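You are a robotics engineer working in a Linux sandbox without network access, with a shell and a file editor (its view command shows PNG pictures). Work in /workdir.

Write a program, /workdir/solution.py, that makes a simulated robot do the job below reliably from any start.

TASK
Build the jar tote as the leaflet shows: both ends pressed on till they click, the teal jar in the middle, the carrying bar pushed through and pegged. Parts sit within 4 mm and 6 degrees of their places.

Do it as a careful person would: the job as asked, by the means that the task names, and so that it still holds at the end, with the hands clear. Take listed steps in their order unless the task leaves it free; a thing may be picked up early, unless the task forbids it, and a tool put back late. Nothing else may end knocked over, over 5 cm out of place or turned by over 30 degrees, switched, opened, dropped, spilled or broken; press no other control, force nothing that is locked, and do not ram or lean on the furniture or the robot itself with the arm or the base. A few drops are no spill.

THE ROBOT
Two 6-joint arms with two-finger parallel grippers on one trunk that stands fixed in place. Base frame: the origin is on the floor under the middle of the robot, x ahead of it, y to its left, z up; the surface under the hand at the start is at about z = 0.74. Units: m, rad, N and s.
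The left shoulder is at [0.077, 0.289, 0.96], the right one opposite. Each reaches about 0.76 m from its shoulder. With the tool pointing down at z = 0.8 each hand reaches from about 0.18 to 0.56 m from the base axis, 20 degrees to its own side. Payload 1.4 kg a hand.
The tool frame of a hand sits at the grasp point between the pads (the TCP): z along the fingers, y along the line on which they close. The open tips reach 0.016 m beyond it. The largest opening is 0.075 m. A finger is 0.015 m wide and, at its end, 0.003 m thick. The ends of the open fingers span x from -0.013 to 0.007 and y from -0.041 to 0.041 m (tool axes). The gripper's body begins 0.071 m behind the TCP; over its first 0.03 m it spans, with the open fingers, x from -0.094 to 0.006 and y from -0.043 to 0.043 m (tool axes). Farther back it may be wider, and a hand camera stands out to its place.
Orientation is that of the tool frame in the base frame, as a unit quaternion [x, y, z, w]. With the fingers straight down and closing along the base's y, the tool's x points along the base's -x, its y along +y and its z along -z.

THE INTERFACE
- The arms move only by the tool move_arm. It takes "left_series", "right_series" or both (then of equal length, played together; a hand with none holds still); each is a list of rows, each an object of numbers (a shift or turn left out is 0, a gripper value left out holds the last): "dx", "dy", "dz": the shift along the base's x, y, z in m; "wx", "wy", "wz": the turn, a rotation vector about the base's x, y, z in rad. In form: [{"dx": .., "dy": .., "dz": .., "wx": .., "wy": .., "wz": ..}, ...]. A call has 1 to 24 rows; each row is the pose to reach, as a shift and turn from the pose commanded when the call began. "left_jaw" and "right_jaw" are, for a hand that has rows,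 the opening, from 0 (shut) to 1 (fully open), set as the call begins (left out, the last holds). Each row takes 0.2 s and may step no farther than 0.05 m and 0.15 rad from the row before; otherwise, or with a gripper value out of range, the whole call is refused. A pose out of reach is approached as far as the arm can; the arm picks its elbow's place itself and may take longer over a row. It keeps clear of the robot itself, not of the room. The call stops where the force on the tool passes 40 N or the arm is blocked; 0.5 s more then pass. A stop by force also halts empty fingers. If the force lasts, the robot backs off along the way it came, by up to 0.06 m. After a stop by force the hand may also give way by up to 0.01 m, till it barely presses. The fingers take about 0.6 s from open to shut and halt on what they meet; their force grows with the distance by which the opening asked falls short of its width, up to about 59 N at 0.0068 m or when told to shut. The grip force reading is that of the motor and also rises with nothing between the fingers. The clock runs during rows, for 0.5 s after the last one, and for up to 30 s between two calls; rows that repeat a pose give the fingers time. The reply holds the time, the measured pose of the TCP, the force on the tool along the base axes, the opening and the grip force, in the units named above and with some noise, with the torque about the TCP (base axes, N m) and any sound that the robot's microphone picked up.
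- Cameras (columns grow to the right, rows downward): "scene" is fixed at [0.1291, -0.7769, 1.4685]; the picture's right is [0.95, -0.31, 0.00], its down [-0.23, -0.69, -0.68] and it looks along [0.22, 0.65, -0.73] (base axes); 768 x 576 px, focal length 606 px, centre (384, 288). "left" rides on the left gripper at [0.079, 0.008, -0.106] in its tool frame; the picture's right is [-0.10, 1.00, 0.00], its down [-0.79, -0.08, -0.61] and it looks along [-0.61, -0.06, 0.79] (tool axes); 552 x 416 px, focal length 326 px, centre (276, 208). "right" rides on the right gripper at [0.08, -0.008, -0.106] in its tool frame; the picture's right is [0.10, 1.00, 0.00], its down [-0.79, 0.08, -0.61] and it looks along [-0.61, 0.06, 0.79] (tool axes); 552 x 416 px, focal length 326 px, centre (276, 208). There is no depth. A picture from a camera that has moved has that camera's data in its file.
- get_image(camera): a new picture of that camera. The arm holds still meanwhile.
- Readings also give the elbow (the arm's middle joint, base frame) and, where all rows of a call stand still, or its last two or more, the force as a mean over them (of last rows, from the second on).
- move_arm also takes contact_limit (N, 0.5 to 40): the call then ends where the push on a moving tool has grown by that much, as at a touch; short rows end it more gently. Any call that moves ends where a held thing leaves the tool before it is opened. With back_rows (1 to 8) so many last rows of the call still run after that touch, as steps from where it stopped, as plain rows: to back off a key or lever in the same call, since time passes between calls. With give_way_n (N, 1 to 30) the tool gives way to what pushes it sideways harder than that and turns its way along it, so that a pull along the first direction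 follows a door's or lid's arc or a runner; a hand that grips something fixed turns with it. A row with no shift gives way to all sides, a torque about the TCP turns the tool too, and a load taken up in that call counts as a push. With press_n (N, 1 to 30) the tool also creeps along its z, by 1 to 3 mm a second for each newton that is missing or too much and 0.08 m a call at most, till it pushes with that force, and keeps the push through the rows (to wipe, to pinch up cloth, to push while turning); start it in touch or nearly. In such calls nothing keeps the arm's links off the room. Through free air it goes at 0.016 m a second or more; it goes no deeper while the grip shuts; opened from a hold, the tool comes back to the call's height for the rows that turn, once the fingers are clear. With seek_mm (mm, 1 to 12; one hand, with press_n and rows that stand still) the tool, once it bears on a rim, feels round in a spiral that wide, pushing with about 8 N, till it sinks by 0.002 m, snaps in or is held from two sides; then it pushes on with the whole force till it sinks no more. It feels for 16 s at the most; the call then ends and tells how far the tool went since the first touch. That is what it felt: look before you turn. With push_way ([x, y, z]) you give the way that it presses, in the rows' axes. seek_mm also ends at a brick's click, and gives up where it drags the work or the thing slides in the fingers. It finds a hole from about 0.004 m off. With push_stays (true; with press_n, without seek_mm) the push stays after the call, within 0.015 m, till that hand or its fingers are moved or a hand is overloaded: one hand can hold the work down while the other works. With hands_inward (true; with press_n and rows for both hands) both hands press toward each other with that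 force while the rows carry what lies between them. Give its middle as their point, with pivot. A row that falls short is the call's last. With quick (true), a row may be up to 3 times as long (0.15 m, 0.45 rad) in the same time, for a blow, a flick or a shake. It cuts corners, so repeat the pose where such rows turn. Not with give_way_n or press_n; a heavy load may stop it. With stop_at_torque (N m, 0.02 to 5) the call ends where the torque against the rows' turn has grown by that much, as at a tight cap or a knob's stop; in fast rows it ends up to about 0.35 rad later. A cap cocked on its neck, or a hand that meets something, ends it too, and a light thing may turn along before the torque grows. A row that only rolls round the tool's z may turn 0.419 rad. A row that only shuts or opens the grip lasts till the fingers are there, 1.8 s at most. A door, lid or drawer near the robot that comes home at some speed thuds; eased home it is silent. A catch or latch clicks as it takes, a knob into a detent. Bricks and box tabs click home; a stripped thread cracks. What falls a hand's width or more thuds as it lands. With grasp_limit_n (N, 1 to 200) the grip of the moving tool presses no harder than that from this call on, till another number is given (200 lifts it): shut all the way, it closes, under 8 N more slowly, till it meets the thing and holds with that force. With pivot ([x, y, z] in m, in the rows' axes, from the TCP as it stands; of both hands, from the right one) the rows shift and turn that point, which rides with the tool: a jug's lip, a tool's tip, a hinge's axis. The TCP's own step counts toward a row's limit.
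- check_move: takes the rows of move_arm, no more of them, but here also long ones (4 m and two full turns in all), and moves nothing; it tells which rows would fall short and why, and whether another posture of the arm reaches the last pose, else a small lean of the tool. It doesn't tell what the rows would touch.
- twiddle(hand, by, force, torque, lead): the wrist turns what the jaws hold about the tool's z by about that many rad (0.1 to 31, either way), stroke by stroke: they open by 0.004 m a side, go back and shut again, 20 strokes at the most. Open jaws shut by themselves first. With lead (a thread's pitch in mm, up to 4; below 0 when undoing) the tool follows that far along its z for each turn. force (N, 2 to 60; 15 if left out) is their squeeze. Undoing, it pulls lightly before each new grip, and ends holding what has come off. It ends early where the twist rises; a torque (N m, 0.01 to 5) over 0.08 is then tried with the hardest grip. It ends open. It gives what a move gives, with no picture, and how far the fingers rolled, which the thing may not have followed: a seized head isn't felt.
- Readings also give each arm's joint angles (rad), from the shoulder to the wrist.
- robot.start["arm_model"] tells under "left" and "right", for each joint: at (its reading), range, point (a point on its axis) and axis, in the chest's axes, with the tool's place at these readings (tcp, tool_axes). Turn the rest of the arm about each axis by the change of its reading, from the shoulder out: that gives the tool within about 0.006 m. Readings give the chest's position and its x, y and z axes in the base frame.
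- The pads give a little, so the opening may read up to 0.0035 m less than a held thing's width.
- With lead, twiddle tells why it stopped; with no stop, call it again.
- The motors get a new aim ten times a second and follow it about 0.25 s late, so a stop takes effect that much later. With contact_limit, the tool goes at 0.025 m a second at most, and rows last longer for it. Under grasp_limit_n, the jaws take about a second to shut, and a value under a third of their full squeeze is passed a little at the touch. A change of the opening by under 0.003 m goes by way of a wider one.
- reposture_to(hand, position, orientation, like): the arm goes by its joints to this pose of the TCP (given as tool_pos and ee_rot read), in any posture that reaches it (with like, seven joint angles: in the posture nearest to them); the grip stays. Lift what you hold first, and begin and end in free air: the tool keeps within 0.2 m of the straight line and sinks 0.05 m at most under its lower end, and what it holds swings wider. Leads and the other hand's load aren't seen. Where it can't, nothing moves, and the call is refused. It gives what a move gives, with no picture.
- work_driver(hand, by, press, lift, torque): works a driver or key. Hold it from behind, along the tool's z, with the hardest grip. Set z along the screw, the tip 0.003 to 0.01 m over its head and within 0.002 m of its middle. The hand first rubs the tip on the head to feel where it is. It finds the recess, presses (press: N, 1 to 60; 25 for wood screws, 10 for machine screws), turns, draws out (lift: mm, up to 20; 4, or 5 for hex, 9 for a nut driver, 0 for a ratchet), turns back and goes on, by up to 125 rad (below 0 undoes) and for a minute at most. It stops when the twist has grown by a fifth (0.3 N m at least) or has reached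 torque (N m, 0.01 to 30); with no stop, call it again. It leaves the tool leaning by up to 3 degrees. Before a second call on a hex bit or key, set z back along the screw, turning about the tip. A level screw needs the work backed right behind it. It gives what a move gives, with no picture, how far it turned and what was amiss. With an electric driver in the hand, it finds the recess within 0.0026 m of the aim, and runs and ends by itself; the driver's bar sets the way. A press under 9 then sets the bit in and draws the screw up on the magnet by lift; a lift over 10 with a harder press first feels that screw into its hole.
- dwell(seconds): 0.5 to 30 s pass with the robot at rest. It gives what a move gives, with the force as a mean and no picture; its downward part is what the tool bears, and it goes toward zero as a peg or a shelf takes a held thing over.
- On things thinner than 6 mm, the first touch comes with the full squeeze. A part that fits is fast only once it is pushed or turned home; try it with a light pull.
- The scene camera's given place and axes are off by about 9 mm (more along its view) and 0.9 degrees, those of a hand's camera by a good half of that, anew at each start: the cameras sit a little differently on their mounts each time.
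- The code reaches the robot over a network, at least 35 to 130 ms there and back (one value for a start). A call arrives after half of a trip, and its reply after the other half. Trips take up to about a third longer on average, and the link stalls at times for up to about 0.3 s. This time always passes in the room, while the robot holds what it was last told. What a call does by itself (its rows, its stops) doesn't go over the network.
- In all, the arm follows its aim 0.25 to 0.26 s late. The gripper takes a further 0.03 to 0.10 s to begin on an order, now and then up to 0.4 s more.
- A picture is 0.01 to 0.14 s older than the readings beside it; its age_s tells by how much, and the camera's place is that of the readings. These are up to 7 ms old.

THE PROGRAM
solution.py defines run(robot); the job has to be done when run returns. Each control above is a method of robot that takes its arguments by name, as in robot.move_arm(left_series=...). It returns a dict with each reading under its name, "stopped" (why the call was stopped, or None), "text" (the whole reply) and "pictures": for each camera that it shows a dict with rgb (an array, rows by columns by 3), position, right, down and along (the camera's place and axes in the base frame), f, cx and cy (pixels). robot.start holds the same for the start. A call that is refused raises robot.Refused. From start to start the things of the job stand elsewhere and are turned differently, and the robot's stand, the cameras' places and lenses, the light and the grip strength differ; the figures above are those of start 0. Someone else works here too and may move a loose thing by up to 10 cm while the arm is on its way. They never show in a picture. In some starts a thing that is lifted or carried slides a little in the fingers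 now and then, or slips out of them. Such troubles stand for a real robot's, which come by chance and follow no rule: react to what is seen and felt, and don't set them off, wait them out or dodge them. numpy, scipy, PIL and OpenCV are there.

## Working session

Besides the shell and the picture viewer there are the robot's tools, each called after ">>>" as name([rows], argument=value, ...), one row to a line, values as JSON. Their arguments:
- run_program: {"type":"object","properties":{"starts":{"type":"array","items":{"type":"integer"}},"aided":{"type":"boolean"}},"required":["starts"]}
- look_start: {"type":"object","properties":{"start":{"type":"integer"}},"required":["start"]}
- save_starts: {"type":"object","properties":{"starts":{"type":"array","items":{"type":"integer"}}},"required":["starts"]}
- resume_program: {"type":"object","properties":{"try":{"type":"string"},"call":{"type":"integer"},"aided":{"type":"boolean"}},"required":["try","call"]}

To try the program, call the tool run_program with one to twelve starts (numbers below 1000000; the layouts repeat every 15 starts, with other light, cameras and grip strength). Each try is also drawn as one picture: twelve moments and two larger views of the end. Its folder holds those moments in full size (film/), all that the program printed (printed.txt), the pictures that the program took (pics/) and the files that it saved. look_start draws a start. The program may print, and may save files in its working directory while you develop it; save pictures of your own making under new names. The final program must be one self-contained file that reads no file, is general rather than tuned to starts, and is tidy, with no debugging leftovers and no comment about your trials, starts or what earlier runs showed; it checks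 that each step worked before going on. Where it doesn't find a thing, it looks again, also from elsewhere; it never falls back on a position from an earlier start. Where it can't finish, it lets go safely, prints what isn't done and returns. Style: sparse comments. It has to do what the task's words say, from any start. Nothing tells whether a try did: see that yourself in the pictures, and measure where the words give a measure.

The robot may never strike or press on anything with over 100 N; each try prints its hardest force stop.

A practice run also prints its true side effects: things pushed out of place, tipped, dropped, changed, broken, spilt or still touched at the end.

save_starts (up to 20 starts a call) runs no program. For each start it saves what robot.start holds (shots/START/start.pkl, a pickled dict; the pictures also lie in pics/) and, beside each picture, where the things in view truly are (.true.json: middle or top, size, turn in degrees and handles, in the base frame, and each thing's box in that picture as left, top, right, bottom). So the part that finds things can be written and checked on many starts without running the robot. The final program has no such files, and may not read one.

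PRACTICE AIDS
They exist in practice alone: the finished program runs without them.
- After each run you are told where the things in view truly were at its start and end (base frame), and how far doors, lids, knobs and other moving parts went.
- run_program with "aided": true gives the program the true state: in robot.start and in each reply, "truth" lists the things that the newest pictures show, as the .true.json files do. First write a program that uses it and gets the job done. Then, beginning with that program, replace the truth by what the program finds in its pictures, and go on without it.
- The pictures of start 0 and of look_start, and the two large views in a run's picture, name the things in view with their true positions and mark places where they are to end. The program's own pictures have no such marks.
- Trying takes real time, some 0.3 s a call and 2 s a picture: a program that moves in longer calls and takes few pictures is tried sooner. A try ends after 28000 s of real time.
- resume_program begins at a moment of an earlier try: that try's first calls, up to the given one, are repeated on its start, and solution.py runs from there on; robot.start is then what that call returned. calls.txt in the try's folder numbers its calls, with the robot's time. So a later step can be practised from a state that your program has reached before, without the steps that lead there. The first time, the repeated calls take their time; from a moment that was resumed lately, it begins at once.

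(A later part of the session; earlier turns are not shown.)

```bash
cd /workdir/src; cat d_view.py e_arm.py
```

```text
# ---------------------------------------------------------------- pictures

# Log colours are mixed into a magenta-green tone, a blue-orange tone and a brightness.
TONES = np.array([[1, -1.75, 0.75], [-0.75, -0.25, 1], [0, 1, 0]], np.float32)
# Each paint's tones against the table's, then how far they stray.
PAINTS = np.array([(0, 0, -0.1, 0.07, 0.09, 1.6), (0.37, -0.35, -0.6, 0.11, 0.22, 1.0),
                   (0.2, -0.43, -0.1, 0.09, 0.22, 1.1), (0.22, -0.03, 0.4, 0.12, 0.2, 0.9),
                   (0.24, 0, -0.1, 0.1, 0.17, 0.9), (-0.35, 0.45, -0.4, 0.2, 0.25, 1.2),
                   (0.26, 0.08, -0.9, 0.1, 0.17, 0.8)], np.float32)
# Being too dark counts less against a paint than being too bright.
SHADOW = 0.6
GRID = np.dstack(np.meshgrid(np.arange(0.2, 0.9, 0.01), np.arange(-0.7, 0.75, 0.01), TABLE))


def likeness(tones, paint):
    miss = (tones - PAINTS[paint, :3]) / PAINTS[paint, 3:]
    shade = np.maximum(miss[..., 2], -SHADOW * miss[..., 2])
    return 1 / (1 + (miss[..., 0] ** 2 + miss[..., 1] ** 2 + shade ** 2) ** 3)


def camera_pose(picture):
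    axes = np.c_[picture["right"], picture["down"], picture["along"]]
    return pose(picture["position"], Rotation.from_matrix(axes).as_matrix())


class Lens:
    """Sees shapes, given in the camera's frame, past the solids and balls that stand in the way."""

    def __init__(self, picture):
        self.f = picture["f"]
        self.centre = np.array([picture["cx"], picture["cy"]]) - 0.5
        self.size = np.array(picture["rgb"].shape[1::-1])

    def project(self, X):
        return X[..., :2] * (self.f / np.maximum(X[..., 2:], 1e-3)) + self.centre

    def rays(self, u):
        return np.c_[(u - self.centre) / self.f, np.ones(len(u))]

    def frames(self, X, border=4):
        u = self.project(X)
        return (X[..., 2] > 0.03) & (u > border).all(-1) & (u < self.size - 1 - border).all(-1)

    def sees(self, X, blockers):
        solids, balls = blockers
        seen = self.frames(X)
        for shape, T, grow in solids:
            if seen.any():
                back = inv(T)
                seen[seen] = ~shape.hides(back[:3, 3], carry(back, X[seen]), grow)
        if len(balls) and seen.any():
            depth = norm(X[seen])[:, None]
            along = np.clip(X[seen] / depth @ balls[:, :3].T, 0, depth)
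            closest = along ** 2 - 2 * along * (X[seen] / depth @ balls[:, :3].T) + norm(balls[:, :3]) ** 2
            seen[seen] = (closest > balls[:, 3] ** 2).all(1)
        return seen

    def outline(self, shape, T, blockers, spacing=3.0):
        """Points along the visible edges, with the way that leads outward in the picture."""
        sight = inv(T)[:3, 3] - shape.start
        left, right = (sight * shape.left).sum(1) > 0, (sight * shape.right).sum(1) > 0
        a, d = carry(T, shape.start), shape.step @ T[:3, :3].T
        shown = ((left != right) | (shape.sharp & left)) & self.frames(a + d / 2, -30)
        length = np.minimum(norm(self.project(a + d) - self.project(a)), 80) * shown
        count = np.diff(np.floor(np.cumsum(np.r_[0, length]) / spacing)).astype(int)
        edge = np.repeat(np.arange(len(count)), count)
        share = (np.arange(len(edge)) - np.repeat(np.cumsum(count) - count, count) + 0.5) / count[edge]
        points = shape.start[edge] + share[:, None] * shape.step[edge]
        seen = self.sees(carry(T, points), (blockers[0] + [(shape, T, -0.3 * MM)], blockers[1]))
        edge, points = edge[seen], points[seen]
        across, rim, bevel = unit(np.cross(a[edge], d[edge])), (left != right)[edge], shape.bevel[edge]
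        outward = shape.left[edge] + shape.right[edge]
        across *= np.where((across @ T[:3, :3] * outward).sum(1) < 0, -1, 1)[:, None]
        bulge = np.where(rim[:, None], across @ T[:3, :3], unit(outward))
        points += bevel[:, None] * (bulge - outward)
        return Outline(points, unit(across[:, :2]), shape.paint[edge], rim, shape.group[edge], bevel)

    def whole(self, shape, T):
        """How many rim points a shape would have with nothing in the way and no frame."""
        sight = inv(T)[:3, 3] - shape.start
        rim = ((sight * shape.left).sum(1) > 0) != ((sight * shape.right).sum(1) > 0)
        rim[rim] = ~shape.hides(inv(T)[:3, 3], (shape.start + shape.step / 2)[rim], -0.3 * MM)
        ends = self.project(carry(T, np.array([shape.start, shape.start + shape.step])[:, rim]))
        return norm(ends[1] - ends[0]).sum() / 3 + 1

    def slopes(self, outline, T):
        """How far each point moves along its normal, in pixels, for a twist of the shape."""
        X = carry(T, outline.points)
        way = np.c_[outline.normal, -(outline.normal * X[:, :2]).sum(1) / X[:, 2]] * self.f / X[:, 2:]
        return np.c_[way, np.cross(X, way)]

    def trust(self, outline, T):
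        """One over each point's variance; the points of one edge share part of their error."""
        vague = 0.08 * MM + outline.bevel * np.where(outline.rim, 0.05, 0.5)
        shared = np.hypot(0.15, vague * self.f / carry(T, outline.points)[:, 2])
        crowd = np.bincount(outline.group)[outline.group]
        return np.where(outline.rim, 1, 0.4) / (0.4 ** 2 + crowd * shared ** 2)

    def evidence(self, outline, T, shares, misses=0):
        """The information on the shape's twist, and the pull on it. Light and blur may swell the whole rim a little."""
        slopes, trust = np.c_[self.slopes(outline, T), outline.rim], self.trust(outline, T)
        information, pull = slopes.T * (trust * shares) @ slopes, slopes.T @ (trust * misses)
        swell = np.hypot(0.25, 0.05 * MM * self.f / carry(T, outline.points)[:, 2].mean())
        lever = information[:6, 6] / (information[6, 6] + swell ** -2)
        return information[:6, :6] - np.outer(lever, information[6, :6]), pull[:6] - lever * pull[6]


Outline = namedtuple("Outline", "points normal paint rim group bevel")
Sighting = namedtuple("Sighting", "pose information pull support colour count", defaults=(0, 0, 0, 0, 0))


def tones_of(rgb):
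    return cv2.transform(cv2.log(rgb + 8), TONES)


def table_tone(picture):
    """The tones of the table, which is the greenest wide thing in the middle of the work area."""
    lens, X = Lens(picture), carry(inv(camera_pose(picture)), GRID[35:105, 4:36])
    columns, rows = lens.project(X[lens.frames(X)]).astype(int).T
    tones = tones_of(cv2.blur(picture["rgb"].astype(np.float32), (3, 3)))[rows, columns]
    return np.median(tones[tones[:, 0] < np.percentile(tones[:, 0], 15) + 0.07], 0)


class View(Lens):
    def __init__(self, picture, table):
        super().__init__(picture)
        self.rgb = cv2.GaussianBlur(picture["rgb"].astype(np.float32), (0, 0), 0.6)
        self.tones = tones_of(self.rgb) - table
        sample = self.tones[::4, ::4].reshape(-1, 3)
        green = (abs(sample) < (0.07, 0.12, 1)).all(1)
        if green.mean() > 0.1:
            self.tones -= np.clip(np.median(sample[green], 0), (-0.03, -0.03, -0.3), (0.03, 0.03, 0.3))
        self.covered = np.zeros(self.size[::-1], np.uint8)
        self.maps = {}

    def sample(self, image, u):
        flat_u = u.reshape(len(u), -1, 2).astype(np.float32)
        found = cv2.remap(image, flat_u, None, cv2.INTER_LINEAR, borderMode=cv2.BORDER_REPLICATE)
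        return found.reshape(u.shape[:-1] + image.shape[2:])

    def silhouette(self, solids, balls=np.zeros((0, 4)), margin=2):
        mask = np.zeros(self.size[::-1], np.uint8)
        for shape, T, _ in solids:
            for points, _ in shape.lumps:
                X = carry(T, points)
                if X[:, 2].min() > 0.015:
                    cv2.fillConvexPoly(mask, cv2.convexHull(self.project(X).astype(np.int32)), 1)
        for ball in balls[balls[:, 2] > 1.2 * balls[:, 3]]:
            radius = self.f * ball[3] * norm(ball[:3]) / ball[2] ** 2
            cv2.circle(mask, tuple(int(c) for c in self.project(ball[:3])), int(radius), 1, -1)
        return cv2.dilate(mask, np.ones((2 * margin + 1, 2 * margin + 1)))

    def paint_map(self, paint, blur):
        """Half-size map of a paint; what the robot covers, and the frame, count as undecided."""
        if (paint, blur) not in self.maps:
            if blur:
                found = cv2.GaussianBlur(self.paint_map(paint, 0), (0, 0), blur / 2)
            else:
                found = np.where(self.covered[::2, ::2], np.float32(0.3), likeness(self.tones[::2, ::2], paint))
            found[[0, -1]] = found[:, [0, -1]] = 0.3
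            self.maps[paint, blur] = found
        return self.maps[paint, blur]

    def painted(self, u, paints, blur):
        """How well each pixel place shows the paint of its column."""
        shown = np.zeros(u.shape[:2], np.float32)
        for paint in np.unique(paints):
            shown[:, paints == paint] = self.sample(self.paint_map(paint, blur), u[:, paints == paint] / 2)
        return shown

    def faces(self, shape, T, blockers, most=250):
        X = carry(T, shape.dots)
        front = np.nonzero((shape.normals @ T[:3, :3].T * X).sum(1) < -0.2 * norm(X))[0]
        front = front[self.frames(X[front])][:most]
        return front[self.sees(X[front], (blockers[0] + [(shape, T, -0.3 * MM)], blockers[1]))]

    def search(self, shape, T, spread, blockers, rng):
        """The pose within the spread that best fills the shape with its paints and no more."""
        root = np.linalg.cholesky(spread + 1e-12 * np.eye(6))
        mean, scatter, first = np.zeros(6), 1.5 * np.eye(6), T
        for blur, tries in ((8, 600), (8, 250), (4, 200), (4, 200), (2, 150), (2, 150), (1, 150)):
            if blur != 1 and tries != 250:
                outline, faces = self.outline(shape, T, blockers, 5), self.faces(shape, T, blockers, 60)
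                rim = rng.permutation(np.nonzero(outline.rim)[0])[:90]
                if len(rim) < 6 or len(faces) < 3:
                    return T
                X = carry(first, np.r_[outline.points[rim], shape.dots[faces]])
                normal, paints = outline.normal[rim], outline.paint[rim]
            draws = mean + rng.standard_normal((tries, 6)) @ np.linalg.cholesky(scatter).T
            v, w = np.hsplit(draws @ root.T, 2)
            u = self.project(X @ Rotation.from_rotvec(w).as_matrix().transpose(0, 2, 1)
                             + (v + np.cross(w, v) / 2)[:, None])
            edge, off = u[:, :len(rim)], (1 + 0.6 * blur) * normal
            score = (self.painted(u[:, len(rim):], shape.dot_paint[faces], blur).mean(1) - 0.002 * (draws ** 2).sum(1)
                     + (self.painted(edge - off, paints, blur) - 1.5 * self.painted(edge + off, paints, blur)).mean(1))
            best = draws[np.argsort(-score)[:16]]
            mean, scatter = best[:6].mean(0), 1.3 * np.cov(best.T) + 0.15 * scatter
            T = screw(root @ mean) @ first
        return T

    def edges(self, u, outline, reach):
        """The three likeliest edges along each point's normal: their offsets and weights."""
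        offsets = np.arange(-reach - 2, reach + 2.1, 0.5)
        line = u[:, None] + offsets[:, None] * outline.normal[:, None]
        aside = outline.normal[:, None, ::-1] * (1, -1)
        profile = sum(self.sample(self.rgb, line + k * aside) for k in (-1, 0, 1)) / 3
        slope = norm(profile[:, 5:-3] - profile[:, 3:-5])
        contrast = slope / (profile[:, 4:-4].mean(2) + 40)
        alike = likeness(self.sample(self.tones, line), outline.paint[:, None])
        inner, outer = alike[:, :-8], alike[:, 8:]
        fitting = np.where(outline.rim[:, None], inner * (1 - 0.5 * outer), inner * outer)
        weight = np.clip((contrast - 0.015) / 0.06, 0, 1) * (0.25 + 0.75 * fitting)
        before, peak, after = slope[:, :-2], slope[:, 1:-1], slope[:, 2:]
        weight = weight[:, 1:-1] * (peak > before) * (peak >= after)
        exact = offsets[5:-5] + 0.25 * (before - after) / np.minimum(before - 2 * peak + after, -1e-6)
        best = np.argsort(-weight, 1)[:, :3]
        return np.take_along_axis(exact, best, 1), np.take_along_axis(weight, best, 1)

    def align(self, shape, T, expected, spread, blockers):
        """Lays the shape's edges on the picture's, starting from T."""
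        for reach, widths in ((5, (2.5, 2, 1.5, 1.2, 1)), (2.5, (0.9, 0.7, 0.7, 0.6))):
            outline = self.outline(shape, T, blockers)
            if outline.rim.sum() < 8:
                return Sighting(T)
            u = self.project(carry(T, outline.points))
            offsets, weights = self.edges(u, outline, reach)
            for width in widths:
                misses = offsets - ((self.project(carry(T, outline.points)) - u) * outline.normal).sum(1)[:, None]
                odds = weights * np.exp(-0.5 * (misses / width) ** 2)
                share = odds / (odds.sum(1, keepdims=True) + 0.12)
                information, pull = self.evidence(outline, T, share.sum(1), (share * misses).sum(1))
                step = np.linalg.solve(np.eye(6) + spread @ information, spread @ pull - unscrew(T @ inv(expected)))
                T = screw(step) @ T
        faces = self.faces(shape, T, blockers)
        colour = 0.5
        if len(faces) > 5:
            paints = shape.dot_paint[faces]
            alike = likeness(self.sample(self.tones, self.project(carry(T, shape.dots[faces]))), paints)
            counts = np.bincount(paints)
            colour = np.exp(np.average(np.log((np.bincount(paints, alike) + 0.5) / (counts + 1)), weights=counts ** 0.5))
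        support = share.sum(1)[outline.rim].mean() / 0.85
        return Sighting(T, information, pull - information @ step, support, colour, outline.rim.sum())

    def find(self, shape, expected, spread, blockers, rng, within=None):
        """The best fit within the spread; within says that it is known to so many pixels."""
        outline = self.outline(shape, expected, blockers, 8)
        if outline.rim.sum() < 4:
            return Sighting(expected)
        slopes = self.slopes(outline, expected)
        squares = slopes.T @ slopes / len(slopes)
        scope = spread if within is None else np.linalg.solve(np.eye(6) + spread @ squares / within ** 2, spread)
        found = self.align(shape, expected, expected, spread, blockers)
        if np.trace(squares @ scope) > 2 ** 2:
            start = self.search(shape, expected, (scope + scope.T) / 2, blockers, rng)
            other = self.align(shape, start, expected, spread, blockers)
            if other.support + other.colour > found.support + found.colour and other.count > 0.5 * found.count:
                found = other
        return found

    def guesses(self, shape, rest, eye, seeds, rng):
        """Places on the table, best first, where a shape lying at rest would show as the seed pixels do."""
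        upward = np.nonzero(shape.normals @ rest[2, :3] > -0.5)[0]
        kinds, counts = np.unique(shape.dot_paint[upward], return_counts=True)
        weights = counts ** 0.5 / (counts ** 0.5).sum()
        some = np.concatenate([upward[shape.dot_paint[upward] == paint][:int(56 * weight)]
< truncated lines 266-322 >
...viations from millimetres and degrees."""
    return np.r_[np.broadcast_to(shift, 3) * MM, np.broadcast_to(turn, 3) * DEG]


def pose_of(member):
    """None stands for the table, whose frame is the base frame."""
    return np.eye(4) if member is None else member.pose()


class Belief:
    """One Kalman filter over the errors of both arms, their cameras and all things."""

    def __init__(self):
        self.P = np.zeros((0, 0))
        self.members = []

    def join(self, member, sigma):
        member.slot = np.arange(len(sigma)) + len(self.P)
        self.P = np.pad(self.P, (0, len(sigma)))
        self.members.append(member)
        self.loosen(member.slot, sigma)

    def leave(self, member):
        self.members.remove(member)
        self.P = np.delete(np.delete(self.P, member.slot, 0), member.slot, 1)
        for each in self.members:
            each.slot = each.slot - len(member.slot) * (each.slot > member.slot[0])

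    def loosen(self, slot, sigma, keep=1.0):
        self.P[slot] *= keep
        self.P[:, slot] *= keep
        root = np.diag(sigma) if np.ndim(sigma) == 1 else sigma
        self.P[np.ix_(slot, slot)] += root @ root.T

    def sway(self, member):
        """How the errors twist a member about the base origin."""
        H = np.zeros((6, len(self.P)))
        while member is not None:
            H[:, member.slot] += member.sway()
            member = member.parent
        return H

    def between(self, member, other):
        """How the errors twist a member as the other one has it."""
        return adjoint(inv(pose_of(other))) @ (self.sway(member) - self.sway(other))

    def spread(self, member, other):
        H = self.between(member, other)
        return H @ self.P @ H.T

    def learn(self, member, other, seen, information, pull=0):
        """Takes in that the member lies at the pose seen from the other, or off it as pull says."""
        total = np.zeros(len(self.P))
        for _ in range(3):
            H = self.between(member, other)
            miss = unscrew(seen @ inv(member.pose()) @ pose_of(other))
            gain = self.P @ H.T @ np.linalg.inv(np.eye(6) + information @ H @ self.P @ H.T)
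            step = gain @ (information @ (miss + H @ total) + pull) - total
            total += step
            for each in self.members:
                each.correct(step[each.slot])
            if abs(step).max() < 0.004:
                break
        self.P -= gain @ information @ H @ self.P
        self.P = (self.P + self.P.T) / 2

    def attach(self, thing, parent):
        twist, T = self.sway(thing) - self.sway(parent), thing.pose()
        thing.parent, thing.place = parent, inv(pose_of(parent)) @ T
        self.restate(thing.slot, np.linalg.solve(thing.sway(), twist))

    def restate(self, slot, rows):
        change = np.eye(len(self.P))
        change[slot] = rows
        self.P = change @ self.P @ change.T


class Thing:
    """A body whose place is given in its parent: the table (None), a hand or another thing."""

    def __init__(self, kind, shape, place, parent=None):
        self.kind, self.shape, self.place, self.parent = kind, shape, place, parent
        self.hits = self.misses = self.clearest = self.holes = 0
        self.site, self.askew = None, False

    def pose(self):
        return self.place if self.parent is None else self.parent.pose() @ self.place

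    def middle(self):
        return carry(self.pose(), self.shape.middle)

    def sway(self):
        frame = pose(carry(self.place, self.shape.middle))
        return adjoint(frame if self.parent is None else self.parent.pose() @ frame)

    def correct(self, step):
        if step.any():
            self.place = shifted(turned(self.place, step[3:], carry(self.place, self.shape.middle)), step[:3])


class Camera:
    def __init__(self, name, picture, arm=None):
        self.name, self.parent, self.lens = name, arm, Lens(picture)
        self.given = self.place = camera_pose(picture) if arm is None else inv(arm.chain.first) @ camera_pose(picture)
        self.table = table_tone(picture)

    def pose(self):
        return self.place if self.parent is None else self.parent.pose() @ self.place

    def sway(self):
        return adjoint(self.pose())

    def correct(self, step):
        self.place = self.place @ screw(step)


# ---------------------------------------------------------------- the arms

ROW = ("dx", "dy", "dz", "wx", "wy", "wz")
WIDEST = 0.075
STIFFNESS = np.array([80, 80, 80, 10, 10, 10])
TRAIL = np.array([5, 3, 4.5, 5.5, 5.5, 5.5]) * 0.001
TRAIL_BY_WEIGHT = np.array([0, 1.2, 1, 3.5, 10, 0]) * 0.001
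PLAY = 0.003
FINEST = 0.0008
ARM_BALLS = 16
STRAY = 0.002
# About how far each joint moves the hand, in metres a radian.
LEVERS = np.array([0.4, 0.4, 0.35, 0.22, 0.2, 0.15])


class Arm:
    """Moves in true joint angles, which differ from the readings by errors that the belief learns."""

    def __init__(self, robot, hand, belief):
        self.robot, self.hand, self.belief = robot, hand, belief
        self.chain = Chain(robot.start, hand)
        self.parent = self.held = None
        self.reply, self.heard = robot.start, ""
        self.opening = robot.start[hand + "_grip_width"]
        self.read = self.aim = self.chain.solve(self.chain.first)
        self.side, self.shunned = np.zeros(6), []
        self.rest = np.array([0 if hand == "left" else -0.8, -0.35, 0.45, -0.5, 0, 0])
        # Rows: joint offsets, sag under weight, play in the gears, the unexplained rest, base and tool offsets.
        self.errors = np.zeros((6, 6))
        self.errors[0] = np.array([0, 0.4, -0.3, 0, 0, 0]) * DEG
        self.errors[1] = np.array([0, 0.06, 0.03, 0.3, 0.5, 0]) * DEG
        self.errors[2] = np.array([-2.5, 0, 0, -0.5, -1, -1]) * 0.001
        self.errors[4, 4], self.now = -DEG, None
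        self.errors[4, [0, 2]] = gap(self.pose(), self.chain.first)[[0, 2]] + MM
        belief.join(self, np.r_[np.array([0.4, 0.5, 0.5, 2.2, 1.3, 2.2, 0, 0.08, 0.12, 0.3, 0.5, 0.3]) * DEG,
                                np.array([1, 0.5, 0.5, 1.5, 1.5, 2]) * 0.001, np.full(6, STRAY),
                                doubt((2, 2.5, 1.5), (0.2, 0.4, 0.3)), doubt((0.7, 0.3, 1.5), 0.2)])
        # The readings are zeroed so that the tool starts near its read place, whatever the joints' offsets.
        drift = (adjoint(pose(-self.chain.first[:3, 3])) @ belief.sway(self))[[0, 2]]
        drift[:, self.slot[24:27]] *= -1
        belief.restate(self.slot[[24, 26]], -drift)
        self.camera = Camera(hand, robot.start["pictures"][hand], self)
        belief.join(self.camera, doubt((4, 5, 6), 0.4))
        # For each joint, how far the command lies off the reading: on average, and more while it moves.
        self.trail = np.c_[np.zeros(6), TRAIL]
        self.trail_doubt = np.tile(np.diag([0.005, 0.002]) ** 2, (6, 1, 1))
        self.correct(np.zeros(36))

    def correct(self, step):
        self.errors = self.errors + step.reshape(6, 6)
        self.now = None

    def factors(self, read, side):
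        return np.stack(np.broadcast_arrays(1, self.chain.weight(read), side, 1), -2)

    def state(self):
        if self.now is None:
            factors = self.factors(self.read, self.side)
            q = self.read + (factors * self.errors[:4]).sum(0)
            self.now = q, self.tool(q), factors
        return self.now

    def joints(self):
        return self.state()[0]

    def pose(self):
        return self.state()[1]

    def base(self):
        foot = pose(self.chain.points[0])
        return foot @ screw(self.errors[4]) @ inv(foot)

    def tool(self, q):
        return self.base() @ self.chain.tool(q) @ screw(self.errors[5])

    def solve(self, T):
        return self.chain.solve(inv(self.base()) @ T @ screw(-self.errors[5]))

    def room(self, q):
        """How far, in rad, the joints stay from their limits and the elbow from straight."""
        read = q - self.errors[0]
        fore = self.chain.points[3] - self.chain.points[2]
        bend = q[..., 2] + np.arctan2(fore[0], fore[2])
        room = np.minimum(np.minimum(read - self.chain.low, self.chain.high - read).min(-1), (bend - 0.2) / 2)
        return np.nan_to_num(np.minimum(room, 1.4 - abs(q[..., 4])), nan=-1)

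    def sway(self):
        q, T, factors = self.state()
        twists = adjoint(self.base()) @ self.chain.twists(q)
        return np.hstack([twists * row for row in factors] + [adjoint(pose(self.chain.points[0])), adjoint(T)])

    def balls(self, q, opening):
        """Balls that fill the arm and then the hand, at each of the joint angles q."""
        frames, p = self.base() @ self.chain.links(q), self.chain.points
        hand = hand_balls(round(opening / MM))
        parts = [(frames[:, 1], np.linspace(p[1], p[2], 6), 0.052),
                 (frames[:, 2], np.linspace(p[2] + 0.055 * EZ, p[3], 6), 0.038),
                 (frames[:, 3], p[4] + np.array([(0.05, 0, 0.01), (0.07, 0, 0.01), (0, 0, 0), (0, 0, 0.045)]), 0.037),
                 (frames[:, 5] @ self.chain.home @ screw(self.errors[5]), hand[:, :3], hand[:, 3])]
        found = []
        for T, centres, radius in parts:
            centres = centres @ T[:, :3, :3].transpose(0, 2, 1) + T[:, None, :3, 3]
            found.append(np.dstack([centres, np.broadcast_to(radius, centres.shape[:2])]))
        return np.concatenate(found, 1)

    def note(self, T):
        read = self.chain.solve(T)
        if np.isnan(read).any():
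            return
        change = read - self.read
        keep = np.exp(-norm(change) / 0.5)
        self.belief.loosen(self.slot[18:24], np.full(6, STRAY * np.sqrt(1 - keep ** 2)), keep)
        self.errors[3] *= keep
        self.side = np.clip(self.side + change / PLAY, -1, 1)
        self.read, self.now = read, None

    def send(self, rows, jaw=None, **options):
        options[self.hand + "_series"] = [dict(zip(ROW, map(float, row))) for row in rows]
        if jaw is not None:
            options[self.hand + "_jaw"] = float(np.clip(jaw / WIDEST, 0, 1))
        try:
            self.reply = self.robot.move_arm(**options)
        except self.robot.Refused as refusal:
            raise Trouble(f"the {self.hand} arm refused a move: {refusal}") from None
        self.opening = self.reply[self.hand + "_grip_width"]
        self.heard += str(self.reply.get("heard") or "")
        self.note(pose(self.reply[self.hand + "_tool_pos"],
                       Rotation.from_quat(self.reply[self.hand + "_ee_rot"]).as_matrix()))

    def grip(self, opening, **options):
        self.send(np.zeros((5, 6)), opening, **options)

    def leading(self, goals, ways):
        """The command that brings the joints to these readings when they come the given ways."""
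        return goals + self.trail[:, 0] + (self.trail[:, 1] + TRAIL_BY_WEIGHT * abs(self.chain.weight(goals))) * ways

    def halt(self, path):
        """The robot has cut a move short. Where it met a fixed thing, that posture is shunned from now on."""
        self.aim = self.read if self.reply["stopped"] else self.leading(self.read, self.side)
        self.trail_doubt[:, 0, 0] += 0.01 ** 2
        if "robot's body" in self.reply["text"] or "was blocked" in self.reply["text"]:
            ahead = path[norm(path - self.joints()).argmin():][:3][-1]
            self.shunned.append(self.joints() + 0.1 * unit(ahead - self.joints()))
        raise Trouble(f"the {self.hand} arm was stopped: {self.reply['stopped'] or 'out of reach'}")

    def drive(self, path, push=None, free=True, jaw=None):
        """Follows true joint angles, one set a row, leading each joint by what its friction takes.

        push holds for each row a force and torque, about the base origin, that the tool is to exert.
        """
        if np.isnan(path).any():
            raise Trouble(f"out of the {self.hand} arm's reach")
        steps = np.diff(path, axis=0, prepend=self.joints()[None])
        ways = np.array(list(itertools.accumulate(steps / FINEST, lambda a, b: np.clip(a + b, -1, 1),
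                                                  initial=np.zeros(6)))[1:])
        sides = np.where(abs(ways) > 0.9, ways, self.side)
        goals = path - (self.factors(path - self.errors[0], sides) * self.errors[:4]).sum(-2)
        aims = self.leading(goals, ways)
        if push is not None:
            aims += np.einsum("nij,ni->nj", self.chain.twists(path), push) / STIFFNESS
        aims = np.r_[self.aim[None], aims]
        tools = self.chain.tool(aims)
        rows = [max(norm(step[:3]) / 0.042, norm(step[3:]) / 0.13) for step in map(gap, tools, tools[1:])]
        rows[0] = max(rows[0], abs(aims[1] - aims[0]).sum() / 0.07)
        aims = np.concatenate([np.linspace(a, b, int(count) + 2)[1:] for a, b, count in zip(aims, aims[1:], rows)])
        for first in range(0, len(aims), 20):
            chunk, origin = aims[first:first + 20], self.chain.tool(self.aim)
            self.send([gap(origin, T) for T in self.chain.tool(chunk)], jaw)
            self.aim = chunk[-1]
            if self.reply["stopped"] or "out of reach" in self.reply["text"]:
                self.halt(path)
        self.side, self.now = np.where(abs(ways[-1]) > 0.9, sides[-1], self.side), None
        self.trail_doubt[:, 0, 0] += 0.001 ** 2 + (0.002 * min(norm(steps).sum(), 1)) ** 2
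        if free:
            terms = np.c_[np.ones(6), ways[-1]] * (abs(ways[-1]) > 0.9)[:, None]
            miss = np.clip(goals[-1] - self.read, -0.04, 0.04)
            lever = np.einsum("jab,jb->ja", self.trail_doubt, terms)
            gain = lever / ((lever * terms).sum(1, keepdims=True) + 0.004 ** 2)
            self.trail += gain * miss[:, None]
            self.trail_doubt -= gain[:, :, None] * lever[:, None]

    def line(self, start, goal, pace=0.03, last=0.002):
        """Joint angles along a straight joint move, eased at both ends; pace is in metres a row."""
        step = gap(self.tool(start), self.tool(goal))
        length = max(norm(step[:3]), 0.3 * norm(step[3:]), 0.35 * abs(goal - start).max(), 1e-6)
        marks, stride = [length], last
        while marks[-1] > stride:
            marks.append(marks[-1] - stride)
            stride = min(1.7 * stride, pace, max(marks[-1] / 2, min(0.012, pace)))
        return start + np.outer(marks[::-1], goal - start) / length

    def follow(self, way, jaw=None):
        legs = [self.line(a, b, last=0.008) for a, b in zip(way[:-2], way[1:-1])] + [self.line(*way[-2:])]
        self.drive(np.concatenate(legs), jaw=jaw)

    def straight(self, start, goal, pace=0.01, last=0.001):
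        """Joint angles along a straight move of the tool."""
        first, second = self.solve(start), self.solve(goal)
        if np.isnan([first, second]).any():
            raise Trouble(f"out of the {self.hand} arm's reach")
        shares = (self.line(first, second, pace, last) - first) @ (second - first) / max(norm(second - first) ** 2, 1e-18)
        return self.solve(np.array([stepped(start, share * gap(start, goal)) for share in shares]))
```

```bash
cd /workdir/src; cat f_world.py
```

```text
# ---------------------------------------------------------------- the room: looking and moving in it

STOCK = {"floor": 1, "stand": 1, "end": 2, "slat": 4, "bar": 1, "block": 1, "teal jar": 1, "jar": 2, "peg": 2}
FAR = 0.04
PLATFORM = Shape().box(-200, 160, -460, 460, 0, 132, BLACK).done(0.1)
POLE = Shape().lathe([(42, 0), (42, 900)], BLACK, -40, 0, 12).done(0.3)
LEAFLET = Shape().loft([[(0, y, 0), (200, y, 275), (300, y, 0)] for y in (-330, 330)], WHITE).done(0.1)
WALL = Shape().box(-500, 1000, 0, 300, 0, 900, WHITE).done(0.3)
CLEAR_SIGHT = unit((-0.32, 0, 1))


def trace(*a):
    pass


def sound(found):
    return found.count >= 10 and found.support > 0.5 and found.support + found.colour > 1.0


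def unsure(spread, points, way):
    """The largest standard deviation that a spread of twists gives any of the points; along the way it counts less."""
    levers = (np.eye(3) - 0.7 * np.outer(way, way)) @ np.array([np.c_[np.eye(3), -skew(point)] for point in points])
    return np.sqrt(np.linalg.eigvalsh(levers @ spread @ levers.transpose(0, 2, 1)).max())


def holes_agree(view, T, blockers):
    """Votes on whether a bar's holes run as the pose T has them; its outline is the same a quarter turn on."""
    votes = 0
    for face, tip in itertools.product((EZ, -EZ, EY, -EY), (-EX, EX)):
        X = carry(T, np.outer(np.r_[108:124:4, 128:137] * MM, tip) + 0.0079 * face)
        pixels = -unit(X[-5]) @ T[:3, :3] @ face * 0.007 * view.f / X[-5, 2]
        if pixels > 3 and view.sees(X, blockers).all():
            shades = view.sample(view.tones, view.project(X))[:, 2]
            holed = abs(shades[4:] - np.median(shades[:4])).max() > 0.6
            votes += 1 if holed == bool(face[2]) else -1
    return votes


class World:
    def __init__(self, robot):
        self.robot, self.belief, self.rng = robot, Belief(), np.random.default_rng(1)
        self.arms = [Arm(robot, hand, self.belief) for hand in HANDS]
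        self.scene = Camera("scene", robot.start["pictures"]["scene"])
        self.belief.join(self.scene, doubt((7, 7, 12), 0.8))
        self.things = []
        # Until the table's edges have been seen, the wall and the leaflet count as close by.
        self.wall, self.leaflet = 0.44, (0.6, -0.07)
        self.green = np.zeros(GRID.shape[:2], bool)

    def other(self, arm):
        return self.arms[arm is self.arms[0]]

    def add(self, kind, place, sigma):
        thing = Thing(kind, SHAPES[kind], place)
        self.belief.join(thing, sigma)
        self.things.append(thing)
        return thing

    def forget(self, thing):
        self.things.remove(thing)
        self.belief.leave(thing)

    def lose(self, thing):
        """A thing is not where it was. One that carries others is kept, but may be anywhere near."""
        if self.riders(thing):
            self.belief.loosen(thing.slot, doubt((40, 40, 0.15), (0.05, 0.05, 12)), keep=0)
            thing.hits = 0
            for each in [thing] + self.riders(thing):
                each.misses = 0
        else:
            self.forget(thing)

    def seat(self, thing, site):
        """A seat holds a part more exactly than pictures show it, except in the ways that it leaves free."""
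        usual = doubt(1.5, 1.5)
        share = site.snug ** 2 / (site.snug ** 2 + usual ** 2)
        middle = pose(thing.shape.middle)
        thing.site, thing.place = site, stepped(site.goal @ middle, share * site.offset(thing)) @ inv(middle)
        self.belief.loosen(thing.slot, usual * np.sqrt(share), keep=0)

    def tow_pegs(self):
        """Pegs go along with the bar that they stand in."""
        for bar, peg in itertools.product(self.all("bar"), self.all("peg")):
            if bar.site and peg.site:
                peg.place[0, 3] = carry(inv(peg.parent.pose()), bar.middle())[0] + peg.site.goal[0, 3]

    def all(self, kind):
        return [thing for thing in self.things if thing.kind == kind]

    def riders(self, thing, apart=()):
        """The parts that sit in a thing, and those that sit in them."""
        direct = [part for part in self.things if part.parent is thing and part not in apart]
        return direct + [rider for part in direct for rider in self.riders(part, apart)]

    def robot_parts(self, camera, eye):
        """The solids and balls of the robot as a camera at the pose eye has them."""
        solids, balls, back = [], [], inv(eye)
        for arm in self.arms:
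            own = arm is camera.parent
            tool = inv(camera.place) if own else back @ arm.pose()
            solids += [(fingers(round(arm.opening / MM)), tool, MM), (PALM, tool, 2 * MM)]
            if not own:
                balls.append(arm.balls(arm.joints()[None], arm.opening)[0, :ARM_BALLS + 9])
        balls = np.concatenate(balls)
        return solids, np.c_[carry(back, balls[:, :3]), balls[:, 3]]

    def stage(self, thing, eye, parts, apart=()):
        """A thing with its riders as a camera at the pose eye has it: its shape, its pose and what may hide it."""
        back, members = inv(eye), [thing] + self.riders(thing, apart)
        whole = Cluster([(each.shape, inv(thing.pose()) @ each.pose()) for each in members]) if members[1:] else thing.shape
        solids = parts[0] + [(other.shape, back @ other.pose(), 0.7 * MM) for other in self.things if other not in members]
        centres = np.array([carry(T, shape.middle) for shape, T, _ in solids + [(whole, back @ thing.pose(), 0)]])
        radii = np.array([shape.radius for shape, _, _ in solids] + [whole.radius + 0.02])
        cones = np.arcsin(np.minimum(radii / norm(centres), 1)) + np.pi * (radii > norm(centres))
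        angles = np.arccos(np.clip(unit(centres) @ unit(centres[-1]), -1, 1))
        near = (angles < cones + cones[-1]) & (norm(centres) - radii < norm(centres[-1]) + radii[-1])
        return whole, back @ thing.pose(), ([solid for solid, keep in zip(solids, near) if keep], parts[1])

    def picture(self, camera):
        picture = self.robot.get_image(camera=camera.name)["pictures"][camera.name]
        if camera.parent is not None:
            camera.parent.note(camera_pose(picture) @ inv(camera.given))
        view, eye = View(picture, camera.table), camera.pose()
        loads = [(arm.held.shape, inv(eye) @ arm.held.pose(), 0) for arm in self.arms if arm.held and arm is not camera.parent]
        view.covered = view.silhouette(*self.robot_parts(camera, eye)) * (1 - view.silhouette(loads, margin=14))
        return view

    def slack(self, thing):
        """How far a thing may have gone unnoticed, along its parent's axes; one column a way."""
        if thing.parent is None:
            ways = doubt((8, 8, 5 * thing.askew), (5 * thing.askew, 5 * thing.askew, 6))
        elif thing.parent in self.arms:
            ways = doubt((5, 0.3, 5), (0.5, 6, 0.5))
        elif thing.kind == "end":
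            return np.array([[0.0855, 0, 0, 0, 1, 0]]).T * 3 * DEG
        elif thing.site is not None and thing.site.name == "bar":
            ways = doubt(0.5, 0.2)
        else:
            ways = doubt(3, 3)
        lengthwise = {"slat": 0.015, "bar": 0.025}.get(thing.kind, 0) * (1 if thing.site is None else 0.25)
        return np.c_[np.diag(ways), np.r_[lengthwise * thing.place[:3, 0], 0, 0, 0]]

    def vagueness(self, thing, camera, point=None):
        """How unsure it is, across the line of sight, where a camera has a point that goes with a thing."""
        X = carry(inv(camera.pose()), thing.middle() if point is None else point)
        across = skew(unit(X)) @ np.c_[np.eye(3), -skew(X)]
        return np.sqrt(np.trace(across @ self.belief.spread(thing, camera) @ across.T))

    def sight(self, view, camera, thing, focus):
        """Looks for one thing where it is expected. None if it is out of sight, else whether it is there."""
        eye = camera.pose()
        shape, expected, blockers = self.stage(thing, eye, self.robot_parts(camera, eye), focus)
        spread = self.belief.spread(thing, camera)
        if self.vagueness(thing, camera) > 0.008:
            if STOCK[thing.kind] > 1 and self.vagueness(self.all("floor")[0], camera, thing.middle()) > 0.008:
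                return None
            found = max((view.find(shape, expected, spread, blockers, self.rng) for _ in range(3)),
                        key=lambda found: found.support * (found.count > 20))
            share = found.count / view.whole(shape, found.pose)
            if found.support < 0.7 or (share < 0.4 and not (thing in focus and found.support > 0.85 and found.count > 50)):
                return None if share < 0.6 else False
        else:
            found = view.find(shape, expected, spread, blockers, self.rng)
        if found.count < 14:
            return None
        plain = found.count > min(100, 0.3 * view.whole(shape, found.pose))
        if plain and (thing in focus or found.support < 0.7):
            own = thing.parent is not None and thing.parent is camera.parent
            least = 0.8 if thing.parent in self.arms and not own else 0.68
            for scale in (1,) if sound(found) else (1, 1, 2, 3) if own else (1, 1, 1):
                slack = scale * adjoint(inv(eye)) @ thing.sway() @ self.slack(thing)
                wide = view.find(shape, expected, spread + slack @ slack.T, blockers, self.rng)
                gain = (wide.support - 0.6) * min(wide.count, found.count) - (found.support - 0.6) * found.count
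                if sound(wide) and wide.support > least and gain > max(7, 0.06 * found.count) and wide.count > 0.6 * found.count:
                    trace('   wide', thing.kind, '%.2f %d -> %.2f %d' % (found.support, found.count, wide.support, wide.count), gap(found.pose, wide.pose))
                    self.belief.loosen(thing.slot, scale * self.slack(thing))
                    found = wide
                    break
        thing.score = found[3:]
        if not sound(found):
            return False if plain else None
        self.belief.loosen(thing.slot, self.slack(thing)[:, :6] / 120)
        self.accept(thing, camera, found)
        thing.clearest = max(thing.clearest, found.support)
        if thing.kind == "bar" and thing.site is None:
            thing.holes = np.clip(thing.holes + holes_agree(view, found.pose, blockers), -4, 4)
        return True

    def accept(self, thing, camera, found):
        """Learns from a sighting, allowing for the shape itself being a little unsure."""
        frame = adjoint(found.pose @ pose(thing.shape.middle))
        sigma = 0.12 * MM * np.r_[np.ones(3), np.ones(3) / thing.shape.radius]
        share = np.linalg.inv(np.eye(6) + found.information @ (frame * sigma ** 2) @ frame.T)
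        self.belief.learn(thing, camera, found.pose, share @ found.information, share @ found.pull)

    def check(self, view, camera, things, focus=()):
        """Corrects the belief by a picture, the things that show most first; returns those that it confirms."""
        eye, seen, sizes = camera.pose(), [], {}
        parts = self.robot_parts(camera, eye)
        for thing in things:
            riding = thing.parent in self.things and thing not in focus
            if not riding and view.frames(carry(inv(eye) @ thing.pose(), thing.shape.probes)).sum() + len(self.riders(thing)) > 0:
                sizes[thing] = len(view.outline(*self.stage(thing, eye, parts, focus), 8).points)
        queue = sorted(filter(sizes.get, sizes), key=sizes.get, reverse=True)
        vague = {thing for thing in queue if self.vagueness(thing, camera) > 0.008}
        while queue:
            thing = queue.pop(0)
            there = self.sight(view, camera, thing, focus)
            if there:
                thing.hits, thing.misses = thing.hits + 1, 0
                seen.append(thing)
            elif thing in vague and queue:
                # It gets a second turn once the others have told how the camera stands.
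                vague.remove(thing)
                queue.append(thing)
            elif there is not None:
                thing.misses += 1
        return seen

    def look(self, camera, *focus):
        near = [thing for thing in self.things if any(
            norm(thing.middle() - other.middle()) < 0.1 + thing.shape.radius for other in focus)]
        return self.check(self.picture(camera), camera, near, focus)

    def see_fingers(self, arm, view):
        """The fingers in their own camera's picture tell how it sits on the hand."""
        shape = fingers(round(arm.opening / MM))
        spread = self.belief.spread(arm, arm.camera)
        found = view.find(shape, inv(arm.camera.place), spread, ([], np.zeros((0, 4))), self.rng)
        if found.support > 0.6:
            self.belief.learn(arm, arm.camera, found.pose, found.information / 2, found.pull / 2)

    def aimed(self, arm, eyes, targets, rolls):
        """Tool poses that put a hand's camera at the eyes, with the targets clear of the fingers."""
        sight = unit(targets - eyes)
        side = unit(np.cross(EZ, sight))
        side = side * np.cos(rolls)[:, None] + np.cross(sight, side) * np.sin(rolls)[:, None]
        T = np.tile(np.eye(4), (len(eyes), 1, 1))
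        T[:, :3, :3] = np.dstack([np.cross(side, sight), side, sight]) @ np.array([np.cross(EY, CLEAR_SIGHT), EY, CLEAR_SIGHT])
        T[:, :3, 3] = eyes - T[:, :3, :3] @ arm.camera.place[:3, 3]
        return T

    def bare(self, points):
        """Whether points lie over the part of the table that has been seen to be free of strange things."""
        columns, rows = np.moveaxis(np.round((points - GRID[0, 0]) / 0.01).astype(int)[..., :2], -1, 0)
        inner = cv2.erode(cv2.dilate(self.green.astype(np.uint8), np.ones((3, 3))), np.ones((7, 7)), borderValue=0)
        return inner[np.clip(rows, 0, len(inner) - 1), np.clip(columns, 0, inner.shape[1] - 1)] > 0

    def intruding(self, balls):
        """How far balls dip toward the rest of the table, where anything may lie."""
        strange = ~self.bare(balls[..., :3]) & (balls[..., 0] > 0.27)
        return (np.maximum(TABLE + 0.07 - balls[..., 2] + balls[..., 3], 0) * strange).max(-1)

    def spare(self, points, radius, skip, moved=None):
        """The distance from each ball to the things and the furniture."""
        solids = [(thing.shape, (moved or {}).get(thing, thing.pose())) for thing in self.things if thing not in skip]
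        solids += [(PLATFORM, pose(TABLE * EZ)), (POLE, pose(TABLE * EZ)), (WALL, pose((0, self.wall, TABLE))),
                   (LEAFLET, pose((*self.leaflet, TABLE)))]
        room = np.full(len(points), FAR)
        for shape, T in solids:
            near = np.nonzero(points[:, 2] - radius < carry(T, shape.corners)[:, 2].max() + FAR)[0]
            local = carry(inv(T), points[near])
            box = norm(np.maximum(np.maximum(shape.low - local, local - shape.high), 0))
            close = box - radius[near] < room[near]
            if close.any():
                near, box = near[close], box[close]
                apart = shape.apart(local[close])
                room[near] = np.minimum(room[near], np.where(box > 0, np.maximum(apart, box), apart) - radius[near])
        return room

    def clearance(self, arm, q, opening, skip=(), load=None, lofty=False, moved=None):
        """The least distance from an arm and its load to all else, for each row of joint angles."""
        balls = arm.balls(q, opening)
        balls[:, :ARM_BALLS, 3] += 0.008
        hand, upper = balls[:, ARM_BALLS:ARM_BALLS + 28, None], balls[:, None, :4]
        limits = [2 * (norm(hand[..., :3] - upper[..., :3]) - hand[..., 3] - upper[..., 3] - 0.004).min((1, 2))]
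        limits += [norm((q - posture) * LEVERS) - 0.02 for posture in arm.shunned]
        if load is not None:
            tools = arm.tool(q) @ load.place
            probes = load.shape.probes @ tools[:, :3, :3].transpose(0, 2, 1) + tools[:, None, :3, 3]
            limits.append((norm(probes[:, :, None] - balls[:, None, :12, :3]) - balls[:, None, :12, 3]).min((1, 2)) + 0.01)
            balls = np.concatenate([balls, np.dstack([probes, np.zeros(probes.shape[:2])])], 1)
        points, radius = balls[..., :3].reshape(-1, 3), balls[..., 3].ravel()
        height = points[:, 2] - radius - TABLE
        room = np.minimum(0.28 * height if lofty else height + 0.003, self.spare(points, radius, [arm.held, *skip], moved))
        other = self.other(arm)
        theirs = other.balls((moved or {}).get(other, other.joints())[None], other.opening)[0]
        for group in np.split(theirs, [6, 12, ARM_BALLS + 5]):
            centre = group[:, :3].mean(0)
            near = np.nonzero(norm(points - centre) - radius < (norm(group[:, :3] - centre) + group[:, 3]).max() + FAR)[0]
            apart = (cdist(points[near], group[:, :3]) - group[:, 3]).min(1)
            room[near] = np.minimum(room[near], apart - radius[near] - 0.012)
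        return np.min([room.reshape(len(q), -1).min(1)] + limits, 0)

    def stations(self, arm, ends):
        """Joint angles to travel by: raised and drawn-back copies of the ends, and poses all over the table."""
        base, poses = arm.chain.points[0], []
        for T in arm.tool(ends):
            inward = unit((base - T[:3, 3]) * (1, 1, 0))
            poses += [shifted(T, up * EZ + back * inward) for up in (0.03, 0.055, 0.08, 0.13, 0.2) for back in (0, 0.04, 0.1)]
            poses += [shifted(T, -back * T[:3, 2]) for back in (0.04, 0.1)]
            poses += [stepped(T, self.rng.normal(size=6) * doubt(40, 12) + np.r_[0.07 * EZ, 0, 0, 0]) for _ in range(12)]
        for _ in range(90):
            turn, out, high, lean, spin = self.rng.uniform((-1.3, 0.2, 0.93, 0, -2), (1.3, 0.45, 1.15, 1.1, 2))
            R = rot(EZ * turn) @ rot(-EY * lean) @ rot(EZ * spin) @ arm.chain.home[:3, :3]
            poses.append(pose((base[0] + out * np.cos(turn), base[1] + out * np.sin(turn), high), R))
        for T in arm.tool(np.linspace(*ends, 42)[1:-1]):
            poses.append(shifted(T, self.rng.uniform((-0.1, -0.1, 0), (0.06, 0.1, 0.12))))
        q = arm.solve(np.array(poses))
        q = np.r_[q, ends[0] + np.array([[1, 0, 0, 0, 0, 0], [0, 0, 0, 0, 0, 1], [1, 0, 0, 0, 0, 1]]) * (ends[1] - ends[0])]
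        return q[arm.room(q) > 0.04]

    def exposure(self, arm, q):
        """The cost of holding a load high up, or near the table's edge, at each row of joint angles."""
        if arm.held is None:
            return np.zeros(len(q))
        places = arm.tool(q) @ arm.held.place
        points = arm.held.shape.probes @ places[:, :3, :3].transpose(0, 2, 1) + places[:, None, :3, 3]
        return 3 * np.maximum(points[..., 2].min(1) - TABLE - 0.1, 0) + 2 * np.maximum(0.33 - points[..., 0].mean(1), 0)

    def route(self, arm, goal, opening):
        """Joint angles to pass on the way to the goal; the margin asked for grows away from both ends."""
        ends = np.array([arm.joints(), goal])

        def spare(q):
            return self.clearance(arm, q, opening, load=arm.held, lofty=True)

        def clear(q, margin):
            allowed = (least + 5 * margin * cdist(q * LEVERS, ends * LEVERS)).min(1)
            return spare(q) >= np.minimum(margin, allowed)

        def snag(a, b, margin):
            q = np.linspace(a, b, int(norm((b - a) * LEVERS) / 0.012) + 3)[1:-1]
            for some in np.split(q[np.argsort(np.arange(len(q)) % 4, kind="stable")], [(len(q) + 3) // 4]):
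                tight = some[~clear(some, margin)] if len(some) else some
                if len(tight):
                    return tight[len(tight) // 2]
            return None

        least = np.minimum(spare(ends), 0.02) - 0.0025
        if snag(*ends, 0.025) is None:
            return ends
        for margin, care in ((0.025, 1), (0.025, 0.3), (0.016, 0.3), (0.016, 0), (0.009, 0), (0.009, 0)):
            nodes = self.stations(arm, ends)
            nodes = np.r_[ends, nodes[clear(nodes, margin)]]
            lengths, known = cdist(nodes * LEVERS, nodes * LEVERS), set()
            cost = lengths + 0.06 + care * np.maximum.outer(*2 * [self.exposure(arm, nodes)]) * (0.5 + 3 * lengths)
            for _ in range(150):
                before = dijkstra(cost, indices=1, return_predecessors=True)[1]
                if before[0] < 0:
                    break
                way = [0]
                while way[-1] != 1:
                    way.append(before[way[-1]])
                for a, b in zip(way, way[1:]):
                    tight = None if (a, b) in known else snag(nodes[a], nodes[b], margin)
                    if tight is not None:
                        # Other legs that pass close by are likely to be blocked as well.
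                        far = norm((nodes - tight) * LEVERS)
                        foot = (far[:, None] ** 2 - far ** 2 + lengths ** 2) / (2 * lengths + 1e-9)
                        past = far[:, None] ** 2 - foot ** 2 + (foot - np.clip(foot, 0, lengths)) ** 2
                        cost += 0.15 * np.exp(-past / 0.035 ** 2) * (cost > 0)
                        cost[a, b] = cost[b, a] = 0
                        break
                    known.add((a, b))
                else:
                    return nodes[way]
        return None

    def go(self, arm, goal, jaw=None):
        """Takes an arm through free air to the joint angles; the other one makes way if it must."""
        if arm.room(goal) < 0:
            raise Trouble(f"out of the {arm.hand} arm's reach")
        opening = arm.opening if jaw is None else jaw
        way = self.route(arm, goal, opening)
        if way is None and abs(self.other(arm).joints() - self.other(arm).rest).max() > 0.1:
            self.park(self.other(arm))
            way = self.route(arm, goal, opening)
        if way is None:
            raise Trouble(f"no way for the {arm.hand} arm")
        arm.follow(way, jaw)

    def park(self, arm):
        if abs(arm.joints() - arm.rest).max() > 0.1 and not (arm.held and arm.held.site):
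            way = self.route(arm, arm.rest, arm.opening)
            if way is None:
                raise Trouble(f"the {arm.hand} arm is hemmed in")
            arm.follow(way)

    def telling(self, camera, eye, thing, apart):
        """The information on a thing's twist about the base origin that a picture from eye would give."""
        parts, lens = self.robot_parts(camera, eye), camera.lens
        shape, T, blockers = self.stage(thing, eye, parts, apart)
        outline = lens.outline(shape, T, blockers)
        if outline.rim.sum() < 20:
            return np.zeros((6, 6))
        # A dark rim does not show against dark things behind it.
        dark = [(other.shape, inv(eye) @ other.pose(), 0) for other in self.all("floor") + self.all("bar") if other is not thing]
        shows = (outline.paint != DARK) | ~outline.rim
        beyond = 3 * (carry(T, outline.points) + np.pad(outline.normal, ((0, 0), (0, 1))) * MM)
        shows[~shows] = lens.sees(beyond[~shows], (parts[0] + dark, parts[1]))
        back = adjoint(inv(eye))
        return back.T @ lens.evidence(outline, T, shows)[0] @ back * shows.mean()

    def watch(self, watcher, thing, base, points, way, sweep, nearest=0.1, spoilt=()):
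        """Takes a free hand's camera to where it best tells how a thing lies to a base.

        It stays clear of the other arm's sweep, and of the sides where views were spoilt, as by glare.
        """
        arm, rng, count = self.other(watcher), self.rng, 3000
        turn, rise, far, roll = rng.uniform((-np.pi, 0.1, 0.11, -2.5), (np.pi, 1.2, 0.33, 2.5), (count, 4)).T
        targets = rng.dirichlet(np.ones(len(points)), count) @ points
        eyes = targets + far[:, None] * np.c_[np.cos(turn) * np.cos(rise), np.sin(turn) * np.cos(rise), np.sin(rise)]
        q = watcher.solve(self.aimed(watcher, eyes, targets + rng.normal(size=(count, 3)) * 0.12 * far[:, None], roll))
        alike = unit(eyes - targets) @ unit(np.reshape(spoilt, (-1, 3)) - points.mean(0)).T > np.cos(25 * DEG)
        q = q[(watcher.room(q) > 0.08) & (cdist(eyes, points).min(1) > nearest) & ~alike.any(1)][:400]
        for joints in sweep:
            if len(q):
                q = q[self.clearance(watcher, q, watcher.opening, lofty=True, moved={arm: joints}) > 0.018]
        H = self.belief.sway(thing) - self.belief.sway(base)
        around = adjoint(pose(points.mean(0)))
        spread = H @ self.belief.P @ H.T + (around * doubt(0.6, 0.2) ** 2) @ around.T
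        loose = np.linalg.inv((around * doubt(3, 0.5) ** 2) @ around.T)
        scores = []
        for T in watcher.tool(q[:50]):
            held, fixed = (self.telling(watcher.camera, T @ watcher.camera.place, each, [thing]) for each in (thing, base))
            between = held @ np.linalg.solve(held + fixed + loose, fixed + loose)
            scores.append(unsure(np.linalg.solve(np.eye(6) + spread @ between, spread), points, way))
        trace('watch', len(q), np.sort(scores)[:4] / MM)
        for best in np.argsort(scores)[:3]:
            route = self.route(watcher, q[best], watcher.opening)
            if route is not None:
                watcher.follow(route)
                return watcher.camera
        return None

    def examine(self, watcher, thing, *others):
        """Looks at a thing, and at others that show, from where it is best seen."""
        floor, = self.all("floor")
        points = carry(thing.pose(), thing.shape.probes[:2])
        self.watch(watcher, thing, floor, points, 0 * EZ, [self.other(watcher).joints()], 0.17)
        return thing in self.look(watcher.camera, thing, floor, *others)
```

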